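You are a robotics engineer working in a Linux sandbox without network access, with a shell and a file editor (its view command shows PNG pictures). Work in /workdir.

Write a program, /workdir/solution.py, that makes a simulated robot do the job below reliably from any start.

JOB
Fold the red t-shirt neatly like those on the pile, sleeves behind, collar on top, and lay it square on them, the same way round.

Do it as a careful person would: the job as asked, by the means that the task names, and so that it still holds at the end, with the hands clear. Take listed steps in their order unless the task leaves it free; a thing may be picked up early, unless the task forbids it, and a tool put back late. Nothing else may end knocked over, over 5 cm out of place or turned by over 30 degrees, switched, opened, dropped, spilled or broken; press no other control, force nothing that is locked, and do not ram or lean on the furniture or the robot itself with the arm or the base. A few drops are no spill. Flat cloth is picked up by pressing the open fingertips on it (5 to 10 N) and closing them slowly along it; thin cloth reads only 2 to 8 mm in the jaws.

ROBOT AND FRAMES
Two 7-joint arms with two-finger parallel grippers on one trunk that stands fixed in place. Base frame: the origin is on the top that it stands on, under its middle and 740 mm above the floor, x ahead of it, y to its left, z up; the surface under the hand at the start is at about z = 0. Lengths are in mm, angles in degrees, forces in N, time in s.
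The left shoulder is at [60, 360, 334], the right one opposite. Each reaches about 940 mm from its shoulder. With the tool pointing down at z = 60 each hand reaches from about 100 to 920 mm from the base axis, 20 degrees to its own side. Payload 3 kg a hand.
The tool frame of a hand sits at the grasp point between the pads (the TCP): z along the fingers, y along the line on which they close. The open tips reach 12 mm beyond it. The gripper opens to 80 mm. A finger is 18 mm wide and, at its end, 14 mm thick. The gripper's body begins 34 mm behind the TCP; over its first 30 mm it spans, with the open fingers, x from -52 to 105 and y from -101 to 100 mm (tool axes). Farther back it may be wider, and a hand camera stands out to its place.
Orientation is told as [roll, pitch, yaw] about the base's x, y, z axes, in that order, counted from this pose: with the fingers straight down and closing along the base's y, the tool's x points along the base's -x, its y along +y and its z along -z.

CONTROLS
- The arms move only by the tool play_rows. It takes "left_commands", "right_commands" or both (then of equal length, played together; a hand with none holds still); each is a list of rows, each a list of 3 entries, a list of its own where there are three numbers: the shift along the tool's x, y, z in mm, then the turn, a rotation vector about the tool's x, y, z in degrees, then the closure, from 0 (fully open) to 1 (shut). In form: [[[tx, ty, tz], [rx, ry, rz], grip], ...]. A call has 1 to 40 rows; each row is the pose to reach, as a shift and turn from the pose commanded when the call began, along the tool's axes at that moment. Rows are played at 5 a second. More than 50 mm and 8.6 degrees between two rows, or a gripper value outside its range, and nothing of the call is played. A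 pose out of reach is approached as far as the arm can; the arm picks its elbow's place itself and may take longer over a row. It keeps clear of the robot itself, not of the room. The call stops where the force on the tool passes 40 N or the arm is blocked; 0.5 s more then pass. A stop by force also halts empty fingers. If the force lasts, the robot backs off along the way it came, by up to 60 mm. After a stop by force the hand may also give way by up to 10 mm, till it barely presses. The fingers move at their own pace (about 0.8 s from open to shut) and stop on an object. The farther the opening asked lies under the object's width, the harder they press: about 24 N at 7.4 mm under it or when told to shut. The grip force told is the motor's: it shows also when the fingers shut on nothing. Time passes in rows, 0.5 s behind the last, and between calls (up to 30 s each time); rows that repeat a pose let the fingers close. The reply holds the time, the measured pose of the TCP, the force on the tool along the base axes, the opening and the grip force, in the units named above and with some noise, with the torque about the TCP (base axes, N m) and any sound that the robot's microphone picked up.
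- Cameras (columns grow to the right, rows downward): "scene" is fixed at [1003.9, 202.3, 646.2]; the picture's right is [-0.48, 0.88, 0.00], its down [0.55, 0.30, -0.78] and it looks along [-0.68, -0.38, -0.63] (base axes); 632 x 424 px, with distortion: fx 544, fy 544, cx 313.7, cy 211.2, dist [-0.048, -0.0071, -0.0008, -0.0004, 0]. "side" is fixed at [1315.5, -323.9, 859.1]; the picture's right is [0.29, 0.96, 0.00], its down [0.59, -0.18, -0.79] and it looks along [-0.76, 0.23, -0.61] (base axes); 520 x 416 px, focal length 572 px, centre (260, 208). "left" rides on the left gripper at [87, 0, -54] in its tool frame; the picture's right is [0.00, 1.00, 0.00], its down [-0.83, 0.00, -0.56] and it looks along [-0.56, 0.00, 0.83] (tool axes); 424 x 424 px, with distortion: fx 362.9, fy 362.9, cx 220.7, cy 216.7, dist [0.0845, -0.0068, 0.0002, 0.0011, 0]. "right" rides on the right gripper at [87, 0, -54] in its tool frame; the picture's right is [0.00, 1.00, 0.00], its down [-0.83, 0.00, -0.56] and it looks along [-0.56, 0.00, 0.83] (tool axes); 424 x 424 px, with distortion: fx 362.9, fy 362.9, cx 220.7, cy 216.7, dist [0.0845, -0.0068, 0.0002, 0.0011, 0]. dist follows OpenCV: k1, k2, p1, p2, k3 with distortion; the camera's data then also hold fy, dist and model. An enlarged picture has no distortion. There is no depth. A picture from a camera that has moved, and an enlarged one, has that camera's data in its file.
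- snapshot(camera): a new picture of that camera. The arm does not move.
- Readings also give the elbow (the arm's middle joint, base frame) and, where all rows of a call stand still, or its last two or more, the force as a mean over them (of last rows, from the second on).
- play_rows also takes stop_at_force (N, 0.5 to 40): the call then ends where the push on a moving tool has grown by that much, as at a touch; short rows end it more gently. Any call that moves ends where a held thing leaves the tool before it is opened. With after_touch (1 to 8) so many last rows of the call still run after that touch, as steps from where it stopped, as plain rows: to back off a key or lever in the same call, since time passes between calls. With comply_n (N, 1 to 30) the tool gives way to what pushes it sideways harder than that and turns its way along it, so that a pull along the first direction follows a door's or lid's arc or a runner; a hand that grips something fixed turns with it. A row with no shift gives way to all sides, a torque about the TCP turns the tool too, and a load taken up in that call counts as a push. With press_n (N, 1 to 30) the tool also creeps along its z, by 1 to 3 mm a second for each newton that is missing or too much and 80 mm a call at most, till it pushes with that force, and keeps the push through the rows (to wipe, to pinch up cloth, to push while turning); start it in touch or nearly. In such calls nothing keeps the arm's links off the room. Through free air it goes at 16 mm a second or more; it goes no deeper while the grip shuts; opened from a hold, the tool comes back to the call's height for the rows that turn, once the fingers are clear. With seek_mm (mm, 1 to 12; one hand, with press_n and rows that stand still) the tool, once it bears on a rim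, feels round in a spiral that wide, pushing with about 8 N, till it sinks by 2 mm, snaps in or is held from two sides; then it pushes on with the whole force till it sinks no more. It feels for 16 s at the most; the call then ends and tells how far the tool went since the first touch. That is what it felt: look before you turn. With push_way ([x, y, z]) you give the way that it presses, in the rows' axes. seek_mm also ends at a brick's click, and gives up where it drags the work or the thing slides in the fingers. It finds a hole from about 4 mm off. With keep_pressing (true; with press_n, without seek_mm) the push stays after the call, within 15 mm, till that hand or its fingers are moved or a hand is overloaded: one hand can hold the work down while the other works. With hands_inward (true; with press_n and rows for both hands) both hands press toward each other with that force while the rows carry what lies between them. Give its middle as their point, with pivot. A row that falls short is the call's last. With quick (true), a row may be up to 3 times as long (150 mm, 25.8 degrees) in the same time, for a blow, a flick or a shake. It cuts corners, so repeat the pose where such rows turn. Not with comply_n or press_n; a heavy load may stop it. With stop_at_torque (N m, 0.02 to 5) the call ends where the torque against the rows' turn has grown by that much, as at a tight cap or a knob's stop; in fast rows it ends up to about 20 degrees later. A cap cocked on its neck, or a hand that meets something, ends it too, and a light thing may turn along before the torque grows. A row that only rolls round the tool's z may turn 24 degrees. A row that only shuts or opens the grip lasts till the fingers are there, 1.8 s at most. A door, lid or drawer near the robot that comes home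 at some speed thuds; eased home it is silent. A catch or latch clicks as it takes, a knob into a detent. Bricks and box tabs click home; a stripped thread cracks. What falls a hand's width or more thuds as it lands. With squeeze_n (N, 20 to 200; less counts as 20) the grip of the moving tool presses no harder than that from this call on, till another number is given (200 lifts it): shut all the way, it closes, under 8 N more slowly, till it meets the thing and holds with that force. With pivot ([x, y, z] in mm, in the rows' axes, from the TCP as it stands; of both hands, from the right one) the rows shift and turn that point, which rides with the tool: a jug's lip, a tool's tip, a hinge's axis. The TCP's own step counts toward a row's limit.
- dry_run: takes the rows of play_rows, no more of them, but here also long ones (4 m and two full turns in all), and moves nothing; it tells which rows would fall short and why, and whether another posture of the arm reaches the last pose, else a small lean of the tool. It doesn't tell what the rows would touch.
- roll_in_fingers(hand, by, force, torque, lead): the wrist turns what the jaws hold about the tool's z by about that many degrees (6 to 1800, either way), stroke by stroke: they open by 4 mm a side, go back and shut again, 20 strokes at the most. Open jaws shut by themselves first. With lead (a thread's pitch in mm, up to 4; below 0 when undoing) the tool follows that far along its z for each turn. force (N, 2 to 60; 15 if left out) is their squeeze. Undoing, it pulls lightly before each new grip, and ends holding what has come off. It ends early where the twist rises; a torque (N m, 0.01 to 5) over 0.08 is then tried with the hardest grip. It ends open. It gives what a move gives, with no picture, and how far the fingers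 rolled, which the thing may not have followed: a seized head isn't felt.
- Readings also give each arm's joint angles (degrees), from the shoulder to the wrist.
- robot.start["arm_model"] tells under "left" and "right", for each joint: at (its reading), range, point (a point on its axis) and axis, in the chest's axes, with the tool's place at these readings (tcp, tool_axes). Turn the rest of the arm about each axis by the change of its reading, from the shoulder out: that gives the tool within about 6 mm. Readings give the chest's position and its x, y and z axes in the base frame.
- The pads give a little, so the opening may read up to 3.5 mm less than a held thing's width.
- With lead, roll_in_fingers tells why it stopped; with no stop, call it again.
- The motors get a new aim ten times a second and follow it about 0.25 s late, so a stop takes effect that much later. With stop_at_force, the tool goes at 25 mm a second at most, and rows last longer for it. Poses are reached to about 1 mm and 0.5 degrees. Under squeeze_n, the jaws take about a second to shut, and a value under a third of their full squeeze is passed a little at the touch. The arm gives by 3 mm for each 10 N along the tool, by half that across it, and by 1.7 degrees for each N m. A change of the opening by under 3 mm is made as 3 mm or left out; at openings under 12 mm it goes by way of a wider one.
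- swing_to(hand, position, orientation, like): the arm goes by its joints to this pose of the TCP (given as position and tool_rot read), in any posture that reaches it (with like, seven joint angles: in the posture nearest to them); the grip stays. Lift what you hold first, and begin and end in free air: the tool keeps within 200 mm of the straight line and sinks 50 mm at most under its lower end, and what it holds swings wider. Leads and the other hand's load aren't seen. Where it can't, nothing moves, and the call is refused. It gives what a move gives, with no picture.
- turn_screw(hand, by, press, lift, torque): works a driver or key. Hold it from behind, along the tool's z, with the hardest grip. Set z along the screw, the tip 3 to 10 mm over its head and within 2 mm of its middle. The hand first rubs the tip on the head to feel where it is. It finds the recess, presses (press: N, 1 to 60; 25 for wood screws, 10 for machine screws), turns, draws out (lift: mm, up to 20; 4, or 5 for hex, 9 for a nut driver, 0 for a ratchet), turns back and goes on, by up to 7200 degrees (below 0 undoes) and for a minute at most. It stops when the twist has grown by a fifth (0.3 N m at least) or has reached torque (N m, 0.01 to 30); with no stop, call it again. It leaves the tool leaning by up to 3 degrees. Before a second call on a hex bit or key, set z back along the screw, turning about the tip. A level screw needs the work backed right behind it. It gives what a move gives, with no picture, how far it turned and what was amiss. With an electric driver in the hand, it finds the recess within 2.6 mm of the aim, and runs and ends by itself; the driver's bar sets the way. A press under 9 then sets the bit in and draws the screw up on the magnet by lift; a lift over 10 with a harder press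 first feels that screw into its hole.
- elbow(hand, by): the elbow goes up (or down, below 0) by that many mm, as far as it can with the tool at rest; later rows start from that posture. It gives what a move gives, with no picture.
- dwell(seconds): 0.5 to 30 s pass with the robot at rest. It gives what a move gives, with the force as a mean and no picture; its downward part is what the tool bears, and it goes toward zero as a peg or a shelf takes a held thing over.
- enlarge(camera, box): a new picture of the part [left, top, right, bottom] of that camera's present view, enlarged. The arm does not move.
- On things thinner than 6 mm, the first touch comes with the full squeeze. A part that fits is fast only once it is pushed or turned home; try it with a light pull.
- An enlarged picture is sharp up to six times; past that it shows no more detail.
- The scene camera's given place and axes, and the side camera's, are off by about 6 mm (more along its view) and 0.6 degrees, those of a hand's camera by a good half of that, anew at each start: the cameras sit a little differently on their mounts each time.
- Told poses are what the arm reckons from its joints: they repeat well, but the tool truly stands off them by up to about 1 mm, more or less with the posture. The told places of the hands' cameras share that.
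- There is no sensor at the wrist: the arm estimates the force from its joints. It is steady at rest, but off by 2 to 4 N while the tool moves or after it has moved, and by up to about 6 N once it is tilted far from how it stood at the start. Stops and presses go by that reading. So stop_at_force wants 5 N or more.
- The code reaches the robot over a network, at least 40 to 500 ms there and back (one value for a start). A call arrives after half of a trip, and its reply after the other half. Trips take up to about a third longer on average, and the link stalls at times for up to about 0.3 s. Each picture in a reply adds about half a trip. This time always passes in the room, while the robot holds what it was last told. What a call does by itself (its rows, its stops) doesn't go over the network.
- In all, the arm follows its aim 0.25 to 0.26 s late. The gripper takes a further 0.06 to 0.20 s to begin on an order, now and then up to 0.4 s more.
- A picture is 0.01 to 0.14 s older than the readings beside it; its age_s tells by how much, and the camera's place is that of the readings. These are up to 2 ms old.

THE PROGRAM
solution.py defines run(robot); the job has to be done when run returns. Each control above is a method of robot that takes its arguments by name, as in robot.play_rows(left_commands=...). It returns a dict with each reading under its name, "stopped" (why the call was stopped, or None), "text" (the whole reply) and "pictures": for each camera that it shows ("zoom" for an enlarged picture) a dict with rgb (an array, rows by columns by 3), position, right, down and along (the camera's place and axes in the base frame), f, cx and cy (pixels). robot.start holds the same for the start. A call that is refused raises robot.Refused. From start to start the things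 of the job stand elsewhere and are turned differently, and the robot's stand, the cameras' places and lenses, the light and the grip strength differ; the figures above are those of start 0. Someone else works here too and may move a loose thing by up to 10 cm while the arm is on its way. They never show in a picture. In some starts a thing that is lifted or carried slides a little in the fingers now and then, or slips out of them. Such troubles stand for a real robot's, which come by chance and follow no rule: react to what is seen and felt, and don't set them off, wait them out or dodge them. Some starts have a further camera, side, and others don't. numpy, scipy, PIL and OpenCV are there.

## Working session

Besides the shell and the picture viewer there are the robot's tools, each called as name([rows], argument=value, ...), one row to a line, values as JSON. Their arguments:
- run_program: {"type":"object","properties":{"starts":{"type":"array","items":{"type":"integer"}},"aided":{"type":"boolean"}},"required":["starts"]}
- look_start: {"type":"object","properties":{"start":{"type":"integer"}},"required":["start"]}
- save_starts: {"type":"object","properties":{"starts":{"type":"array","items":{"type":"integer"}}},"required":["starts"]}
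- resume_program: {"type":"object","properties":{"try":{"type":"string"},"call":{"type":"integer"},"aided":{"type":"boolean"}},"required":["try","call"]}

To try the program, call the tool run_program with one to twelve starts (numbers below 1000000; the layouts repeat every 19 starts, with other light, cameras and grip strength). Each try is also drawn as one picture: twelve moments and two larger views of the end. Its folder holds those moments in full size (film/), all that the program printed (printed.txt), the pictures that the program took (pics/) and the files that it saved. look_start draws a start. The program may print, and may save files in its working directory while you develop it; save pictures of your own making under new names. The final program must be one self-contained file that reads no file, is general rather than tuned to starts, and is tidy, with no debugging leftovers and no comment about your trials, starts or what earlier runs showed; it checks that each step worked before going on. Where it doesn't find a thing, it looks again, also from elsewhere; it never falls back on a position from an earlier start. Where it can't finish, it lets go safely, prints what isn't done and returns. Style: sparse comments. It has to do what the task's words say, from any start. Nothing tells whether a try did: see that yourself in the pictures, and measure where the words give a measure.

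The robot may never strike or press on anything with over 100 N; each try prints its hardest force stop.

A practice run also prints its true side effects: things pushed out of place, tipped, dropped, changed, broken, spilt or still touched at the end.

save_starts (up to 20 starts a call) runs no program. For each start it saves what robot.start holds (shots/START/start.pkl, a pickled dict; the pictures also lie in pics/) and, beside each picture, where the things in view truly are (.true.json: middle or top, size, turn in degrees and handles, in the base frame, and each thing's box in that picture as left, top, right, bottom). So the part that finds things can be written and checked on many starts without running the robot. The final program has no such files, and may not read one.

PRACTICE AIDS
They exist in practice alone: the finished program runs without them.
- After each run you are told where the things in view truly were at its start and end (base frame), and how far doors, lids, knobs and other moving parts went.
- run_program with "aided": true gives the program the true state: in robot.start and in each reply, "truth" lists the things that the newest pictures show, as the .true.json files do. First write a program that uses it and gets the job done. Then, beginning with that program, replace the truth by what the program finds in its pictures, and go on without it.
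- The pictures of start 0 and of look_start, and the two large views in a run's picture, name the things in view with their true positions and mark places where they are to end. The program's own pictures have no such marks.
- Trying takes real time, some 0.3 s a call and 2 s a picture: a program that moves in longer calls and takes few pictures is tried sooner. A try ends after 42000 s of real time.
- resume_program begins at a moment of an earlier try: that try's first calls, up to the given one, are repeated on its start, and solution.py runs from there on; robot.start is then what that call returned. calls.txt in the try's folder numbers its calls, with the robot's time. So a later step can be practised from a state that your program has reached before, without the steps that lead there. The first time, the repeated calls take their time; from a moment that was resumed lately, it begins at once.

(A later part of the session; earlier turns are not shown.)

```bash
cd /workdir && mkdir -p w && cat > w/mont.py <<'E'
import pickle, numpy as np, cv2
for cam in ['scene','side']:
    ims=[]
    for s in range(19):
        d=pickle.load(open(f'shots/{s}/start.pkl','rb'))
        if cam not in d['pictures']: continue
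        im=d['pictures'][cam]['rgb'][:,:,::-1].copy()
        print(s,cam,im.shape,d['pictures'][cam]['position'],d['pictures'][cam]['f'])
        im=cv2.resize(im,(500,340))
        cv2.putText(im,str(s),(5,25),0,0.9,(0,255,255),2)
        ims.append(im)
    while len(ims)%4: ims.append(ims[0]*0)
    cv2.imwrite(f'w/all_{cam}.png',np.vstack([np.hstack(ims[i:i+4]) for i in range(0,len(ims),4)]))
E
python3 w/mont.py
python3 - <<'E'
import json,glob
for s in range(19):
    seen={}
    for f in glob.glob(f'/workdir/shots/{s}/pics/*.true.json'):
        d=json.load(open(f))
        for t in (d if isinstance(d,list) else d.get('things',[])):
            seen[t['name']]={k:v for k,v in t.items() if k not in('name','box')}
    print(s)
    for k,v in seen.items():
        if 'plug' in k: continue
        print('   ',k,v)
E
```

```text
0 scene (424, 632, 3) [1003.9  202.3  646.2] 544.0
1 scene (424, 632, 3) [1098.8  -28.2  645.7] 544.0
2 scene (424, 632, 3) [1.154e+03 7.000e-01 5.765e+02] 544.0
3 scene (424, 632, 3) [1028.2 -102.1  675.3] 544.0
4 scene (424, 632, 3) [998.6 -48.5 703.4] 544.0
5 scene (424, 632, 3) [1025.2  118.8  641.8] 544.0
6 scene (424, 632, 3) [345.9 524.8 560.6] 544.0
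7 scene (424, 632, 3) [1023.2 -141.7  645.2] 544.0
8 scene (424, 632, 3) [ -32.6 -530.   564.4] 544.0
9 scene (424, 632, 3) [1084.7 -257.7  640.5] 544.0
10 scene (424, 632, 3) [1007.  -164.8  697.4] 544.0
11 scene (424, 632, 3) [1100.   179.3  580.2] 544.0
12 scene (424, 632, 3) [1105.5   21.3  657.3] 503.3
13 scene (424, 632, 3) [1029.6   74.8  627.5] 544.0
14 scene (424, 632, 3) [946.2 169.1 680.6] 544.0
15 scene (424, 632, 3) [ 858.4 -544.3  657.1] 544.0
16 scene (424, 632, 3) [910.4  11.2 796.3] 544.0
17 scene (424, 632, 3) [ 877.3 -545.6  615.4] 544.0
18 scene (424, 632, 3) [ 285.2 -613.8  632.1] 544.0
0 side (416, 520, 3) [1315.5 -323.9  859.1] 571.5
1 side (416, 520, 3) [ 213.5 -531.5  646.2] 571.5
2 side (416, 520, 3) [ 466.  -733.4  576.3] 571.5
3 side (416, 520, 3) [1149.6  494.6  895.9] 571.5
4 side (416, 520, 3) [1528.  -136.9 1227.2] 571.5
5 side (416, 520, 3) [ 333.7 -528.   642.2] 571.5
6 side (416, 520, 3) [ 166.2 -653.6  603.1] 571.5
7 side (416, 520, 3) [1044.2 -712.1  865.7] 571.5
8 side (416, 520, 3) [ 859.  -683.3  564.2] 571.5
9 side (416, 520, 3) [1670.4 -425.5 1077.9] 571.5
10 side (416, 520, 3) [159.3 588.4 697.1] 503.4
11 side (416, 520, 3) [ 187.9 -551.2  580.5] 571.5
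12 side (416, 520, 3) [ 272.9 -665.   657.4] 571.5
13 side (416, 520, 3) [ -14.7 -566.1  628.1] 571.5
14 side (416, 520, 3) [1066.6 -547.3  952.5] 571.5
15 side (416, 520, 3) [1041.1   48.   656.9] 571.5
16 side (416, 520, 3) [1285.5  680.5 1288.7] 571.5
17 side (416, 520, 3) [210.6 500.2 615.8] 571.5
18 side (416, 520, 3) [1134.4 -109.1  632.5] 571.5
0
    small red t-shirt {'centre': [596.0, -58.0, 22.0], 'corners': [[707.0, -59.0, 11.0], [576.0, 69.0, 5.0], [485.0, -44.0, 15.0], [572.0, -151.0, 17.0]], 'top_z': 65.0, 'own_corners': [[541.0, -66.0, 3.0], [601.0, -54.0, 2.0], [610.0, -127.0, 1.0], [586.0, 64.0, 2.0]], 'lies_open': 0.22, 'neck': [650.0, -38.0, 2.0]}
    folded blue t-shirt {'centre': [618.0, -447.0, 31.0], 'size': [189.0, 229.0, 21.0], 'yaw': 1.0, 'tilt': 0, 'foot_top_z': [21.0, 42.0]}
    folded green t-shirt {'centre': [615.0, -449.0, 10.0], 'size': [189.0, 229.0, 21.0], 'yaw': -1.0, 'tilt': 0, 'foot_top_z': [-2.0, 22.0]}
    green lead {'centre': [395.0, 328.0, 11.0], 'corners': [[479.0, 311.0, 10.0], [477.0, 343.0, 10.0], [296.0, 349.0, 15.0], [296.0, 307.0, 15.0]], 'top_z': 15.0}
    yellow lead {'centre': [395.0, -388.0, 11.0], 'corners': [[476.0, -403.0, 10.0], [479.0, -370.0, 10.0], [296.0, -367.0, 15.0], [296.0, -409.0, 15.0]], 'top_z': 15.0}
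    red lead {'centre': [395.0, -472.0, 11.0], 'corners': [[477.0, -488.0, 10.0], [474.0, -451.0, 10.0], [296.0, -451.0, 15.0], [296.0, -493.0, 15.0]], 'top_z': 15.0}
    lead board {'centre': [365.0, 370.0, 4.0], 'size': [170.0, 260.0, 8.0], 'yaw': -90.0, 'tilt': 0, 'foot_top_z': [0.0, 8.0]}
    cable board {'centre': [365.0, -430.0, 4.0], 'size': [170.0, 260.0, 8.0], 'yaw': -90.0, 'tilt': 0, 'foot_top_z': [0.0, 8.0]}
    blue lead {'centre': [395.0, 412.0, 11.0], 'corners': [[476.0, 397.0, 10.0], [480.0, 424.0, 10.0], [296.0, 433.0, 15.0], [296.0, 391.0, 15.0]], 'top_z': 15.0}
1
    small red t-shirt {'centre': [573.0, 31.0, 22.0], 'corners': [[674.0, 77.0, 11.0], [502.0, 139.0, 5.0], [466.0, -1.0, 15.0], [590.0, -63.0, 17.0]], 'top_z': 65.0, 'own_corners': [[526.0, 1.0, 3.0], [576.0, 37.0, 2.0], [614.0, -26.0, 1.0], [514.0, 139.0, 2.0]], 'lies_open': 0.22, 'neck': [614.0, 72.0, 2.0]}
    folded blue t-shirt {'centre': [618.0, -347.0, 31.0], 'size': [189.0, 229.0, 21.0], 'yaw': 1.0, 'tilt': 0, 'foot_top_z': [21.0, 42.0]}
    folded green t-shirt {'centre': [615.0, -349.0, 10.0], 'size': [189.0, 229.0, 21.0], 'yaw': -1.0, 'tilt': 0, 'foot_top_z': [-2.0, 22.0]}
    yellow lead {'centre': [395.0, -288.0, 11.0], 'corners': [[476.0, -303.0, 10.0], [479.0, -270.0, 10.0], [296.0, -267.0, 15.0], [296.0, -309.0, 15.0]], 'top_z': 15.0}
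    red lead {'centre': [395.0, -372.0, 11.0], 'corners': [[477.0, -388.0, 10.0], [475.0, -351.0, 10.0], [296.0, -351.0, 15.0], [296.0, -393.0, 15.0]], 'top_z': 15.0}
    green lead {'centre': [395.0, 428.0, 11.0], 'corners': [[478.0, 411.0, 10.0], [477.0, 444.0, 10.0], [296.0, 449.0, 15.0], [296.0, 407.0, 15.0]], 'top_z': 15.0}
    cable board {'centre': [365.0, -330.0, 4.0], 'size': [170.0, 260.0, 8.0], 'yaw': -90.0, 'tilt': 0, 'foot_top_z': [0.0, 8.0]}
2
    small red t-shirt {'centre': [326.0, 18.0, 22.0], 'corners': [[353.0, 126.0, 11.0], [197.0, 30.0, 6.0], [284.0, -86.0, 15.0], [409.0, -27.0, 16.0]], 'top_z': 65.0, 'own_corners': [[320.0, -37.0, 3.0], [323.0, 25.0, 2.0], [396.0, 15.0, 1.0], [204.0, 39.0, 2.0]], 'lies_open': 0.22, 'neck': [319.0, 76.0, 2.0]}
    folded blue t-shirt {'centre': [647.0, -268.0, 31.0], 'size': [189.0, 229.0, 21.0], 'yaw': 46.0, 'tilt': 0, 'foot_top_z': [21.0, 42.0]}
    folded green t-shirt {'centre': [646.0, -272.0, 10.0], 'size': [189.0, 229.0, 21.0], 'yaw': 44.0, 'tilt': 0, 'foot_top_z': [-2.0, 22.0]}
    yellow lead {'centre': [448.0, -384.0, 11.0], 'corners': [[516.0, -337.0, 10.0], [494.0, -311.0, 10.0], [363.0, -439.0, 15.0], [392.0, -469.0, 15.0]], 'top_z': 15.0}
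    red lead {'centre': [507.0, -443.0, 11.0], 'corners': [[576.0, -396.0, 10.0], [548.0, -372.0, 10.0], [422.0, -499.0, 15.0], [452.0, -528.0, 15.0]], 'top_z': 15.0}
    cable board {'centre': [456.0, -435.0, 4.0], 'size': [170.0, 260.0, 8.0], 'yaw': -45.0, 'tilt': 0, 'foot_top_z': [0.0, 8.0]}
3
    small red t-shirt {'centre': [569.0, -19.0, 22.0], 'corners': [[674.0, 16.0, 11.0], [510.0, 95.0, 5.0], [459.0, -40.0, 15.0], [576.0, -114.0, 17.0]], 'top_z': 65.0, 'own_corners': [[519.0, -44.0, 3.0], [573.0, -13.0, 2.0], [604.0, -80.0, 1.0], [521.0, 94.0, 2.0]], 'lies_open': 0.22, 'neck': [614.0, 17.0, 2.0]}
    folded blue t-shirt {'centre': [568.0, -447.0, 31.0], 'size': [189.0, 229.0, 21.0], 'yaw': 1.0, 'tilt': 0, 'foot_top_z': [21.0, 42.0]}
    yellow lead {'centre': [345.0, -388.0, 11.0], 'corners': [[426.0, -403.0, 10.0], [429.0, -370.0, 10.0], [246.0, -367.0, 15.0], [246.0, -409.0, 15.0]], 'top_z': 15.0}
    folded green t-shirt {'centre': [565.0, -449.0, 10.0], 'size': [189.0, 229.0, 21.0], 'yaw': -1.0, 'tilt': 0, 'foot_top_z': [-2.0, 22.0]}
    cable board {'centre': [315.0, -430.0, 4.0], 'size': [170.0, 260.0, 8.0], 'yaw': -90.0, 'tilt': 0, 'foot_top_z': [0.0, 8.0]}
    red lead {'centre': [345.0, -472.0, 11.0], 'corners': [[427.0, -488.0, 10.0], [425.0, -451.0, 10.0], [246.0, -451.0, 15.0], [246.0, -493.0, 15.0]], 'top_z': 15.0}
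    green lead {'centre': [345.0, 328.0, 11.0], 'corners': [[428.0, 311.0, 10.0], [427.0, 344.0, 10.0], [246.0, 349.0, 15.0], [246.0, 307.0, 15.0]], 'top_z': 15.0}
    blue lead {'centre': [345.0, 412.0, 11.0], 'corners': [[426.0, 397.0, 10.0], [430.0, 425.0, 10.0], [246.0, 433.0, 15.0], [246.0, 391.0, 15.0]], 'top_z': 15.0}
    lead board {'centre': [315.0, 370.0, 4.0], 'size': [170.0, 260.0, 8.0], 'yaw': -90.0, 'tilt': 0, 'foot_top_z': [0.0, 8.0]}
4
    small red t-shirt {'centre': [557.0, -6.0, 22.0], 'corners': [[668.0, -13.0, 11.0], [545.0, 122.0, 5.0], [447.0, 15.0, 15.0], [528.0, -97.0, 17.0]], 'top_z': 65.0, 'own_corners': [[502.0, -11.0, 3.0], [563.0, -2.0, 2.0], [567.0, -76.0, 1.0], [555.0, 117.0, 2.0]], 'lies_open': 0.22, 'neck': [612.0, 11.0, 2.0]}
    green lead {'centre': [395.0, 378.0, 11.0], 'corners': [[478.0, 361.0, 10.0], [477.0, 394.0, 10.0], [296.0, 399.0, 15.0], [296.0, 357.0, 15.0]], 'top_z': 15.0}
    yellow lead {'centre': [395.0, -338.0, 11.0], 'corners': [[476.0, -353.0, 10.0], [479.0, -320.0, 10.0], [296.0, -317.0, 15.0], [296.0, -359.0, 15.0]], 'top_z': 15.0}
    lead board {'centre': [365.0, 420.0, 4.0], 'size': [170.0, 260.0, 8.0], 'yaw': -90.0, 'tilt': 0, 'foot_top_z': [0.0, 8.0]}
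    blue lead {'centre': [395.0, 462.0, 11.0], 'corners': [[476.0, 447.0, 10.0], [480.0, 475.0, 10.0], [296.0, 483.0, 15.0], [296.0, 441.0, 15.0]], 'top_z': 15.0}
    folded blue t-shirt {'centre': [618.0, -397.0, 31.0], 'size': [189.0, 229.0, 21.0], 'yaw': 1.0, 'tilt': 0, 'foot_top_z': [21.0, 42.0]}
    cable board {'centre': [365.0, -380.0, 4.0], 'size': [170.0, 260.0, 8.0], 'yaw': -90.0, 'tilt': 0, 'foot_top_z': [0.0, 8.0]}
    folded green t-shirt {'centre': [615.0, -399.0, 10.0], 'size': [189.0, 229.0, 21.0], 'yaw': -1.0, 'tilt': 0, 'foot_top_z': [-2.0, 22.0]}
    red lead {'centre': [395.0, -422.0, 11.0], 'corners': [[477.0, -438.0, 10.0], [475.0, -401.0, 10.0], [296.0, -401.0, 15.0], [296.0, -443.0, 15.0]], 'top_z': 15.0}
5
    small red t-shirt {'centre': [584.0, 42.0, 22.0], 'corners': [[690.0, 74.0, 11.0], [527.0, 157.0, 5.0], [474.0, 23.0, 15.0], [589.0, -53.0, 17.0]], 'top_z': 65.0, 'own_corners': [[534.0, 18.0, 3.0], [588.0, 48.0, 2.0], [617.0, -20.0, 1.0], [538.0, 156.0, 2.0]], 'lies_open': 0.22, 'neck': [629.0, 78.0, 2.0]}
    folded blue t-shirt {'centre': [568.0, -397.0, 31.0], 'size': [189.0, 229.0, 21.0], 'yaw': 1.0, 'tilt': 0, 'foot_top_z': [21.0, 42.0]}
    folded green t-shirt {'centre': [565.0, -399.0, 10.0], 'size': [189.0, 229.0, 21.0], 'yaw': -1.0, 'tilt': 0, 'foot_top_z': [-2.0, 22.0]}
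    green lead {'centre': [345.0, 378.0, 11.0], 'corners': [[428.0, 361.0, 10.0], [427.0, 394.0, 10.0], [246.0, 399.0, 15.0], [246.0, 357.0, 15.0]], 'top_z': 15.0}
    lead board {'centre': [315.0, 420.0, 4.0], 'size': [170.0, 260.0, 8.0], 'yaw': -90.0, 'tilt': 0, 'foot_top_z': [0.0, 8.0]}
    blue lead {'centre': [345.0, 462.0, 11.0], 'corners': [[426.0, 447.0, 10.0], [430.0, 475.0, 10.0], [246.0, 483.0, 15.0], [246.0, 441.0, 15.0]], 'top_z': 15.0}
    yellow lead {'centre': [345.0, -338.0, 11.0], 'corners': [[426.0, -353.0, 10.0], [429.0, -320.0, 10.0], [246.0, -317.0, 15.0], [246.0, -359.0, 15.0]], 'top_z': 15.0}
    red lead {'centre': [345.0, -422.0, 11.0], 'corners': [[427.0, -438.0, 10.0], [425.0, -401.0, 10.0], [246.0, -401.0, 15.0], [246.0, -443.0, 15.0]], 'top_z': 15.0}
    cable board {'centre': [315.0, -380.0, 4.0], 'size': [170.0, 260.0, 8.0], 'yaw': -90.0, 'tilt': 0, 'foot_top_z': [0.0, 8.0]}
6
    small red t-shirt {'centre': [547.0, -208.0, 22.0], 'corners': [[647.0, -160.0, 11.0], [474.0, -102.0, 5.0], [441.0, -243.0, 15.0], [566.0, -301.0, 16.0]], 'top_z': 65.0, 'own_corners': [[501.0, -239.0, 3.0], [550.0, -202.0, 2.0], [590.0, -264.0, 1.0], [485.0, -102.0, 2.0]], 'lies_open': 0.22, 'neck': [587.0, -166.0, 2.0]}
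    folded blue t-shirt {'centre': [568.0, -547.0, 31.0], 'size': [189.0, 229.0, 21.0], 'yaw': 1.0, 'tilt': 0, 'foot_top_z': [21.0, 42.0]}
    folded green t-shirt {'centre': [565.0, -549.0, 10.0], 'size': [189.0, 229.0, 21.0], 'yaw': -1.0, 'tilt': 0, 'foot_top_z': [-2.0, 22.0]}
    yellow lead {'centre': [345.0, -488.0, 11.0], 'corners': [[426.0, -503.0, 10.0], [429.0, -470.0, 10.0], [246.0, -467.0, 15.0], [246.0, -509.0, 15.0]], 'top_z': 15.0}
    green lead {'centre': [345.0, 228.0, 11.0], 'corners': [[428.0, 211.0, 10.0], [427.0, 243.0, 10.0], [246.0, 249.0, 15.0], [246.0, 207.0, 15.0]], 'top_z': 15.0}
7
    small red t-shirt {'centre': [585.0, -89.0, 22.0], 'corners': [[695.0, -79.0, 11.0], [553.0, 35.0, 5.0], [473.0, -85.0, 15.0], [570.0, -183.0, 17.0]], 'top_z': 65.0, 'own_corners': [[531.0, -103.0, 3.0], [590.0, -85.0, 2.0], [605.0, -157.0, 1.0], [564.0, 32.0, 2.0]], 'lies_open': 0.22, 'neck': [636.0, -64.0, 2.0]}
    yellow lead {'centre': [395.0, -488.0, 11.0], 'corners': [[476.0, -503.0, 10.0], [479.0, -470.0, 10.0], [296.0, -467.0, 15.0], [296.0, -509.0, 15.0]], 'top_z': 15.0}
    cable board {'centre': [365.0, -530.0, 4.0], 'size': [170.0, 260.0, 8.0], 'yaw': -90.0, 'tilt': 0, 'foot_top_z': [0.0, 8.0]}
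    green lead {'centre': [395.0, 228.0, 11.0], 'corners': [[478.0, 211.0, 10.0], [477.0, 243.0, 10.0], [296.0, 249.0, 15.0], [296.0, 207.0, 15.0]], 'top_z': 15.0}
    red lead {'centre': [395.0, -572.0, 11.0], 'corners': [[477.0, -588.0, 10.0], [474.0, -551.0, 10.0], [296.0, -551.0, 15.0], [296.0, -593.0, 15.0]], 'top_z': 15.0}
    folded blue t-shirt {'centre': [621.0, -550.0, 31.0], 'size': [189.0, 229.0, 21.0], 'yaw': 3.0, 'tilt': 0, 'foot_top_z': [21.0, 42.0]}
    folded green t-shirt {'centre': [617.0, -551.0, 10.0], 'size': [189.0, 229.0, 21.0], 'yaw': 0.0, 'tilt': 0, 'foot_top_z': [-2.0, 22.0]}
    lead board {'centre': [365.0, 270.0, 4.0], 'size': [170.0, 260.0, 8.0], 'yaw': -90.0, 'tilt': 0, 'foot_top_z': [0.0, 8.0]}
    blue lead {'centre': [395.0, 312.0, 11.0], 'corners': [[476.0, 297.0, 10.0], [480.0, 324.0, 10.0], [296.0, 333.0, 15.0], [296.0, 291.0, 15.0]], 'top_z': 15.0}
8
    small red t-shirt {'centre': [547.0, -96.0, 22.0], 'corners': [[656.0, -74.0, 11.0], [503.0, 26.0, 5.0], [435.0, -102.0, 15.0], [541.0, -191.0, 16.0]], 'top_z': 65.0, 'own_corners': [[494.0, -114.0, 3.0], [551.0, -90.0, 2.0], [573.0, -160.0, 1.0], [514.0, 23.0, 2.0]], 'lies_open': 0.22, 'neck': [596.0, -65.0, 2.0]}
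    yellow lead {'centre': [395.0, -488.0, 11.0], 'corners': [[476.0, -503.0, 10.0], [479.0, -470.0, 10.0], [296.0, -467.0, 15.0], [296.0, -509.0, 15.0]], 'top_z': 15.0}
    folded blue t-shirt {'centre': [619.0, -557.0, 31.0], 'size': [189.0, 229.0, 21.0], 'yaw': 1.0, 'tilt': 0, 'foot_top_z': [21.0, 42.0]}
    cable board {'centre': [365.0, -530.0, 4.0], 'size': [170.0, 260.0, 8.0], 'yaw': -90.0, 'tilt': 0, 'foot_top_z': [0.0, 8.0]}
    red lead {'centre': [395.0, -572.0, 11.0], 'corners': [[477.0, -588.0, 10.0], [474.0, -551.0, 10.0], [296.0, -551.0, 15.0], [296.0, -593.0, 15.0]], 'top_z': 15.0}
    folded green t-shirt {'centre': [616.0, -558.0, 10.0], 'size': [189.0, 229.0, 21.0], 'yaw': -1.0, 'tilt': 0, 'foot_top_z': [-2.0, 22.0]}
    green lead {'centre': [395.0, 228.0, 11.0], 'corners': [[478.0, 211.0, 10.0], [477.0, 243.0, 10.0], [296.0, 249.0, 15.0], [296.0, 207.0, 15.0]], 'top_z': 15.0}
    lead board {'centre': [365.0, 270.0, 4.0], 'size': [170.0, 260.0, 8.0], 'yaw': -90.0, 'tilt': 0, 'foot_top_z': [0.0, 8.0]}
    blue lead {'centre': [395.0, 312.0, 11.0], 'corners': [[476.0, 297.0, 10.0], [480.0, 324.0, 10.0], [296.0, 333.0, 15.0], [296.0, 291.0, 15.0]], 'top_z': 15.0}
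9
    small red t-shirt {'centre': [582.0, -169.0, 22.0], 'corners': [[687.0, -133.0, 11.0], [522.0, -56.0, 5.0], [472.0, -191.0, 15.0], [590.0, -264.0, 16.0]], 'top_z': 65.0, 'own_corners': [[533.0, -195.0, 3.0], [586.0, -163.0, 2.0], [618.0, -230.0, 1.0], [533.0, -56.0, 2.0]], 'lies_open': 0.22, 'neck': [626.0, -132.0, 2.0]}
    folded blue t-shirt {'centre': [621.0, -556.0, 31.0], 'size': [189.0, 229.0, 21.0], 'yaw': 0.0, 'tilt': 0, 'foot_top_z': [21.0, 42.0]}
    yellow lead {'centre': [395.0, -488.0, 11.0], 'corners': [[476.0, -503.0, 10.0], [479.0, -470.0, 10.0], [296.0, -467.0, 15.0], [296.0, -509.0, 15.0]], 'top_z': 15.0}
    folded green t-shirt {'centre': [618.0, -557.0, 10.0], 'size': [189.0, 229.0, 21.0], 'yaw': -3.0, 'tilt': 0, 'foot_top_z': [-2.0, 22.0]}
    green lead {'centre': [395.0, 228.0, 11.0], 'corners': [[478.0, 211.0, 10.0], [477.0, 243.0, 10.0], [296.0, 249.0, 15.0], [296.0, 207.0, 15.0]], 'top_z': 15.0}
    cable board {'centre': [365.0, -530.0, 4.0], 'size': [170.0, 260.0, 8.0], 'yaw': -90.0, 'tilt': 0, 'foot_top_z': [0.0, 8.0]}
    red lead {'centre': [395.0, -572.0, 11.0], 'corners': [[477.0, -588.0, 10.0], [474.0, -551.0, 10.0], [296.0, -551.0, 15.0], [296.0, -593.0, 15.0]], 'top_z': 15.0}
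    blue lead {'centre': [395.0, 312.0, 11.0], 'corners': [[476.0, 297.0, 10.0], [480.0, 324.0, 10.0], [296.0, 333.0, 15.0], [296.0, 291.0, 15.0]], 'top_z': 15.0}
    lead board {'centre': [365.0, 270.0, 4.0], 'size': [170.0, 260.0, 8.0], 'yaw': -90.0, 'tilt': 0, 'foot_top_z': [0.0, 8.0]}
10
    small red t-shirt {'centre': [337.0, 8.0, 22.0], 'corners': [[356.0, 118.0, 11.0], [208.0, 10.0, 5.0], [303.0, -98.0, 15.0], [424.0, -30.0, 16.0]], 'top_z': 65.0, 'own_corners': [[335.0, -47.0, 3.0], [333.0, 15.0, 2.0], [407.0, 11.0, 1.0], [214.0, 20.0, 2.0]], 'lies_open': 0.22, 'neck': [325.0, 65.0, 2.0]}
    folded blue t-shirt {'centre': [659.0, -278.0, 31.0], 'size': [189.0, 229.0, 21.0], 'yaw': 47.0, 'tilt': 0, 'foot_top_z': [21.0, 42.0]}
    folded green t-shirt {'centre': [658.0, -282.0, 10.0], 'size': [189.0, 229.0, 21.0], 'yaw': 44.0, 'tilt': 0, 'foot_top_z': [-2.0, 22.0]}
    yellow lead {'centre': [448.0, -384.0, 11.0], 'corners': [[516.0, -337.0, 10.0], [494.0, -311.0, 10.0], [363.0, -439.0, 15.0], [393.0, -469.0, 15.0]], 'top_z': 15.0}
    red lead {'centre': [507.0, -443.0, 11.0], 'corners': [[576.0, -396.0, 10.0], [549.0, -372.0, 10.0], [422.0, -498.0, 15.0], [452.0, -528.0, 15.0]], 'top_z': 15.0}
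    cable board {'centre': [456.0, -435.0, 4.0], 'size': [170.0, 260.0, 8.0], 'yaw': -45.0, 'tilt': 0, 'foot_top_z': [0.0, 8.0]}
11
    small red t-shirt {'centre': [576.0, -29.0, 22.0], 'corners': [[678.0, 16.0, 11.0], [506.0, 79.0, 5.0], [468.0, -60.0, 15.0], [591.0, -123.0, 17.0]], 'top_z': 65.0, 'own_corners': [[529.0, -58.0, 3.0], [579.0, -23.0, 2.0], [616.0, -86.0, 1.0], [518.0, 80.0, 2.0]], 'lies_open': 0.22, 'neck': [617.0, 12.0, 2.0]}
    folded blue t-shirt {'centre': [618.0, -397.0, 31.0], 'size': [189.0, 229.0, 21.0], 'yaw': 1.0, 'tilt': 0, 'foot_top_z': [21.0, 42.0]}
    green lead {'centre': [395.0, 378.0, 11.0], 'corners': [[478.0, 361.0, 10.0], [477.0, 394.0, 10.0], [296.0, 399.0, 15.0], [296.0, 357.0, 15.0]], 'top_z': 15.0}
    folded green t-shirt {'centre': [615.0, -399.0, 10.0], 'size': [189.0, 229.0, 21.0], 'yaw': -1.0, 'tilt': 0, 'foot_top_z': [-2.0, 22.0]}
    lead board {'centre': [365.0, 420.0, 4.0], 'size': [170.0, 260.0, 8.0], 'yaw': -90.0, 'tilt': 0, 'foot_top_z': [0.0, 8.0]}
    blue lead {'centre': [395.0, 462.0, 11.0], 'corners': [[476.0, 447.0, 10.0], [480.0, 475.0, 10.0], [296.0, 483.0, 15.0], [296.0, 441.0, 15.0]], 'top_z': 15.0}
    yellow lead {'centre': [395.0, -338.0, 11.0], 'corners': [[476.0, -353.0, 10.0], [479.0, -320.0, 10.0], [296.0, -317.0, 15.0], [296.0, -359.0, 15.0]], 'top_z': 15.0}
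12
    small red t-shirt {'centre': [567.0, -66.0, 22.0], 'corners': [[677.0, -51.0, 11.0], [529.0, 57.0, 5.0], [455.0, -68.0, 15.0], [557.0, -161.0, 17.0]], 'top_z': 65.0, 'own_corners': [[514.0, -82.0, 3.0], [572.0, -61.0, 2.0], [591.0, -132.0, 1.0], [540.0, 54.0, 2.0]], 'lies_open': 0.22, 'neck': [618.0, -38.0, 2.0]}
    folded blue t-shirt {'centre': [572.0, -468.0, 31.0], 'size': [189.0, 229.0, 21.0], 'yaw': 1.0, 'tilt': 0, 'foot_top_z': [21.0, 42.0]}
    folded green t-shirt {'centre': [569.0, -470.0, 10.0], 'size': [189.0, 229.0, 21.0], 'yaw': -2.0, 'tilt': 0, 'foot_top_z': [-2.0, 22.0]}
    yellow lead {'centre': [345.0, -388.0, 11.0], 'corners': [[426.0, -403.0, 10.0], [429.0, -370.0, 10.0], [246.0, -367.0, 15.0], [246.0, -409.0, 15.0]], 'top_z': 15.0}
    red lead {'centre': [345.0, -472.0, 11.0], 'corners': [[427.0, -488.0, 10.0], [425.0, -451.0, 10.0], [246.0, -451.0, 15.0], [246.0, -493.0, 15.0]], 'top_z': 15.0}
    cable board {'centre': [315.0, -430.0, 4.0], 'size': [170.0, 260.0, 8.0], 'yaw': -90.0, 'tilt': 0, 'foot_top_z': [0.0, 8.0]}
    green lead {'centre': [345.0, 328.0, 11.0], 'corners': [[428.0, 311.0, 10.0], [427.0, 344.0, 10.0], [246.0, 349.0, 15.0], [246.0, 307.0, 15.0]], 'top_z': 15.0}
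    blue lead {'centre': [345.0, 412.0, 11.0], 'corners': [[426.0, 397.0, 10.0], [430.0, 425.0, 10.0], [246.0, 433.0, 15.0], [246.0, 391.0, 15.0]], 'top_z': 15.0}
    lead board {'centre': [315.0, 370.0, 4.0], 'size': [170.0, 260.0, 8.0], 'yaw': -90.0, 'tilt': 0, 'foot_top_z': [0.0, 8.0]}
13
    small red t-shirt {'centre': [550.0, -97.0, 22.0], 'corners': [[660.0, -109.0, 11.0], [543.0, 31.0, 6.0], [441.0, -71.0, 15.0], [517.0, -187.0, 17.0]], 'top_z': 65.0, 'own_corners': [[494.0, -100.0, 3.0], [556.0, -93.0, 2.0], [556.0, -167.0, 1.0], [553.0, 26.0, 2.0]], 'lies_open': 0.22, 'neck': [605.0, -82.0, 2.0]}
    folded blue t-shirt {'centre': [568.0, -547.0, 31.0], 'size': [189.0, 229.0, 21.0], 'yaw': 1.0, 'tilt': 0, 'foot_top_z': [21.0, 42.0]}
    folded green t-shirt {'centre': [565.0, -549.0, 10.0], 'size': [189.0, 229.0, 21.0], 'yaw': -1.0, 'tilt': 0, 'foot_top_z': [-2.0, 22.0]}
    yellow lead {'centre': [345.0, -488.0, 11.0], 'corners': [[426.0, -503.0, 10.0], [429.0, -470.0, 10.0], [246.0, -467.0, 15.0], [246.0, -509.0, 15.0]], 'top_z': 15.0}
    red lead {'centre': [345.0, -572.0, 11.0], 'corners': [[427.0, -588.0, 10.0], [424.0, -551.0, 10.0], [246.0, -551.0, 15.0], [246.0, -593.0, 15.0]], 'top_z': 15.0}
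    cable board {'centre': [315.0, -530.0, 4.0], 'size': [170.0, 260.0, 8.0], 'yaw': -90.0, 'tilt': 0, 'foot_top_z': [0.0, 8.0]}
    green lead {'centre': [345.0, 228.0, 11.0], 'corners': [[428.0, 211.0, 10.0], [427.0, 243.0, 10.0], [246.0, 249.0, 15.0], [246.0, 207.0, 15.0]], 'top_z': 15.0}
    blue lead {'centre': [345.0, 312.0, 11.0], 'corners': [[426.0, 297.0, 10.0], [430.0, 324.0, 10.0], [246.0, 333.0, 15.0], [246.0, 291.0, 15.0]], 'top_z': 15.0}
    lead board {'centre': [315.0, 270.0, 4.0], 'size': [170.0, 260.0, 8.0], 'yaw': -90.0, 'tilt': 0, 'foot_top_z': [0.0, 8.0]}
14
    small red t-shirt {'centre': [590.0, -123.0, 22.0], 'corners': [[675.0, -52.0, 11.0], [492.0, -38.0, 5.0], [495.0, -183.0, 15.0], [631.0, -209.0, 16.0]], 'top_z': 65.0, 'own_corners': [[553.0, -164.0, 3.0], [591.0, -116.0, 2.0], [644.0, -166.0, 1.0], [504.0, -35.0, 2.0]], 'lies_open': 0.22, 'neck': [618.0, -72.0, 2.0]}
    green lead {'centre': [395.0, 278.0, 11.0], 'corners': [[478.0, 261.0, 10.0], [477.0, 294.0, 10.0], [296.0, 299.0, 15.0], [296.0, 257.0, 15.0]], 'top_z': 15.0}
    folded blue t-shirt {'centre': [618.0, -505.0, 31.0], 'size': [189.0, 229.0, 21.0], 'yaw': -1.0, 'tilt': 0, 'foot_top_z': [21.0, 42.0]}
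    yellow lead {'centre': [395.0, -438.0, 11.0], 'corners': [[476.0, -453.0, 10.0], [479.0, -420.0, 10.0], [296.0, -417.0, 15.0], [296.0, -459.0, 15.0]], 'top_z': 15.0}
    folded green t-shirt {'centre': [616.0, -507.0, 10.0], 'size': [189.0, 229.0, 21.0], 'yaw': -4.0, 'tilt': 0, 'foot_top_z': [-2.0, 22.0]}
    lead board {'centre': [365.0, 320.0, 4.0], 'size': [170.0, 260.0, 8.0], 'yaw': -90.0, 'tilt': 0, 'foot_top_z': [0.0, 8.0]}
    blue lead {'centre': [395.0, 362.0, 11.0], 'corners': [[476.0, 347.0, 10.0], [480.0, 375.0, 10.0], [296.0, 383.0, 15.0], [296.0, 341.0, 15.0]], 'top_z': 15.0}
    cable board {'centre': [365.0, -480.0, 4.0], 'size': [170.0, 260.0, 8.0], 'yaw': -90.0, 'tilt': 0, 'foot_top_z': [0.0, 8.0]}
    red lead {'centre': [395.0, -522.0, 11.0], 'corners': [[477.0, -538.0, 10.0], [475.0, -501.0, 10.0], [296.0, -501.0, 15.0], [296.0, -543.0, 15.0]], 'top_z': 15.0}
15
    small red t-shirt {'centre': [610.0, -70.0, 22.0], 'corners': [[716.0, -37.0, 11.0], [552.0, 45.0, 5.0], [500.0, -90.0, 15.0], [615.0, -165.0, 16.0]], 'top_z': 65.0, 'own_corners': [[560.0, -95.0, 3.0], [614.0, -64.0, 2.0], [644.0, -131.0, 1.0], [564.0, 44.0, 2.0]], 'lies_open': 0.22, 'neck': [655.0, -34.0, 2.0]}
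    yellow lead {'centre': [395.0, -438.0, 11.0], 'corners': [[476.0, -453.0, 10.0], [479.0, -420.0, 10.0], [296.0, -417.0, 15.0], [296.0, -459.0, 15.0]], 'top_z': 15.0}
    folded blue t-shirt {'centre': [621.0, -496.0, 31.0], 'size': [189.0, 229.0, 21.0], 'yaw': 2.0, 'tilt': 0, 'foot_top_z': [21.0, 42.0]}
    cable board {'centre': [365.0, -480.0, 4.0], 'size': [170.0, 260.0, 8.0], 'yaw': -90.0, 'tilt': 0, 'foot_top_z': [0.0, 8.0]}
    folded green t-shirt {'centre': [617.0, -497.0, 10.0], 'size': [189.0, 229.0, 21.0], 'yaw': -1.0, 'tilt': 0, 'foot_top_z': [-2.0, 22.0]}
    red lead {'centre': [395.0, -522.0, 11.0], 'corners': [[477.0, -538.0, 10.0], [475.0, -501.0, 10.0], [296.0, -501.0, 15.0], [296.0, -543.0, 15.0]], 'top_z': 15.0}
    green lead {'centre': [395.0, 278.0, 11.0], 'corners': [[478.0, 261.0, 10.0], [477.0, 294.0, 10.0], [296.0, 299.0, 15.0], [296.0, 257.0, 15.0]], 'top_z': 15.0}
16
    small red t-shirt {'centre': [612.0, 82.0, 22.0], 'corners': [[713.0, 129.0, 11.0], [540.0, 189.0, 5.0], [505.0, 49.0, 15.0], [630.0, -11.0, 16.0]], 'top_z': 65.0, 'own_corners': [[566.0, 52.0, 3.0], [615.0, 88.0, 2.0], [654.0, 26.0, 1.0], [552.0, 189.0, 2.0]], 'lies_open': 0.22, 'neck': [652.0, 124.0, 2.0]}
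    green lead {'centre': [395.0, 428.0, 11.0], 'corners': [[478.0, 411.0, 10.0], [477.0, 444.0, 10.0], [296.0, 449.0, 15.0], [296.0, 407.0, 15.0]], 'top_z': 15.0}
    folded blue t-shirt {'centre': [618.0, -347.0, 31.0], 'size': [189.0, 229.0, 21.0], 'yaw': 1.0, 'tilt': 0, 'foot_top_z': [21.0, 42.0]}
    folded green t-shirt {'centre': [615.0, -349.0, 10.0], 'size': [189.0, 229.0, 21.0], 'yaw': -1.0, 'tilt': 0, 'foot_top_z': [-2.0, 22.0]}
    lead board {'centre': [365.0, 470.0, 4.0], 'size': [170.0, 260.0, 8.0], 'yaw': -90.0, 'tilt': 0, 'foot_top_z': [0.0, 8.0]}
    blue lead {'centre': [395.0, 512.0, 11.0], 'corners': [[476.0, 497.0, 10.0], [480.0, 525.0, 10.0], [296.0, 533.0, 15.0], [296.0, 491.0, 15.0]], 'top_z': 15.0}
    yellow lead {'centre': [395.0, -288.0, 11.0], 'corners': [[476.0, -303.0, 10.0], [479.0, -270.0, 10.0], [296.0, -267.0, 15.0], [296.0, -309.0, 15.0]], 'top_z': 15.0}
17
    small red t-shirt {'centre': [539.0, -141.0, 22.0], 'corners': [[649.0, -130.0, 11.0], [506.0, -17.0, 5.0], [427.0, -138.0, 15.0], [525.0, -236.0, 17.0]], 'top_z': 65.0, 'own_corners': [[485.0, -155.0, 3.0], [544.0, -136.0, 2.0], [560.0, -208.0, 1.0], [517.0, -20.0, 2.0]], 'lies_open': 0.22, 'neck': [590.0, -115.0, 2.0]}
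    folded blue t-shirt {'centre': [568.0, -497.0, 31.0], 'size': [189.0, 229.0, 21.0], 'yaw': 1.0, 'tilt': 0, 'foot_top_z': [21.0, 42.0]}
    folded green t-shirt {'centre': [565.0, -499.0, 10.0], 'size': [189.0, 229.0, 21.0], 'yaw': -1.0, 'tilt': 0, 'foot_top_z': [-2.0, 22.0]}
    yellow lead {'centre': [345.0, -438.0, 11.0], 'corners': [[426.0, -453.0, 10.0], [429.0, -420.0, 10.0], [246.0, -417.0, 15.0], [246.0, -459.0, 15.0]], 'top_z': 15.0}
    red lead {'centre': [345.0, -522.0, 11.0], 'corners': [[427.0, -538.0, 10.0], [425.0, -501.0, 10.0], [246.0, -501.0, 15.0], [246.0, -543.0, 15.0]], 'top_z': 15.0}
    green lead {'centre': [345.0, 278.0, 11.0], 'corners': [[428.0, 261.0, 10.0], [427.0, 294.0, 10.0], [246.0, 299.0, 15.0], [246.0, 257.0, 15.0]], 'top_z': 15.0}
    cable board {'centre': [315.0, -480.0, 4.0], 'size': [170.0, 260.0, 8.0], 'yaw': -90.0, 'tilt': 0, 'foot_top_z': [0.0, 8.0]}
    blue lead {'centre': [345.0, 362.0, 11.0], 'corners': [[426.0, 347.0, 10.0], [430.0, 375.0, 10.0], [246.0, 383.0, 15.0], [246.0, 341.0, 15.0]], 'top_z': 15.0}
18
    small red t-shirt {'centre': [356.0, -17.0, 22.0], 'corners': [[370.0, 93.0, 11.0], [227.0, -21.0, 5.0], [327.0, -125.0, 15.0], [444.0, -53.0, 17.0]], 'top_z': 65.0, 'own_corners': [[357.0, -73.0, 3.0], [352.0, -11.0, 2.0], [426.0, -12.0, 1.0], [233.0, -11.0, 2.0]], 'lies_open': 0.22, 'neck': [342.0, 39.0, 2.0]}
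    folded blue t-shirt {'centre': [647.0, -268.0, 31.0], 'size': [189.0, 229.0, 21.0], 'yaw': 46.0, 'tilt': 0, 'foot_top_z': [21.0, 42.0]}
    folded green t-shirt {'centre': [646.0, -271.0, 10.0], 'size': [189.0, 229.0, 21.0], 'yaw': 44.0, 'tilt': 0, 'foot_top_z': [-2.0, 22.0]}
    yellow lead {'centre': [448.0, -384.0, 11.0], 'corners': [[516.0, -337.0, 10.0], [494.0, -311.0, 10.0], [363.0, -439.0, 15.0], [393.0, -469.0, 15.0]], 'top_z': 15.0}
    red lead {'centre': [507.0, -443.0, 11.0], 'corners': [[576.0, -396.0, 10.0], [549.0, -372.0, 10.0], [422.0, -498.0, 15.0], [452.0, -528.0, 15.0]], 'top_z': 15.0}
    cable board {'centre': [456.0, -435.0, 4.0], 'size': [170.0, 260.0, 8.0], 'yaw': -45.0, 'tilt': 0, 'foot_top_z': [0.0, 8.0]}
```

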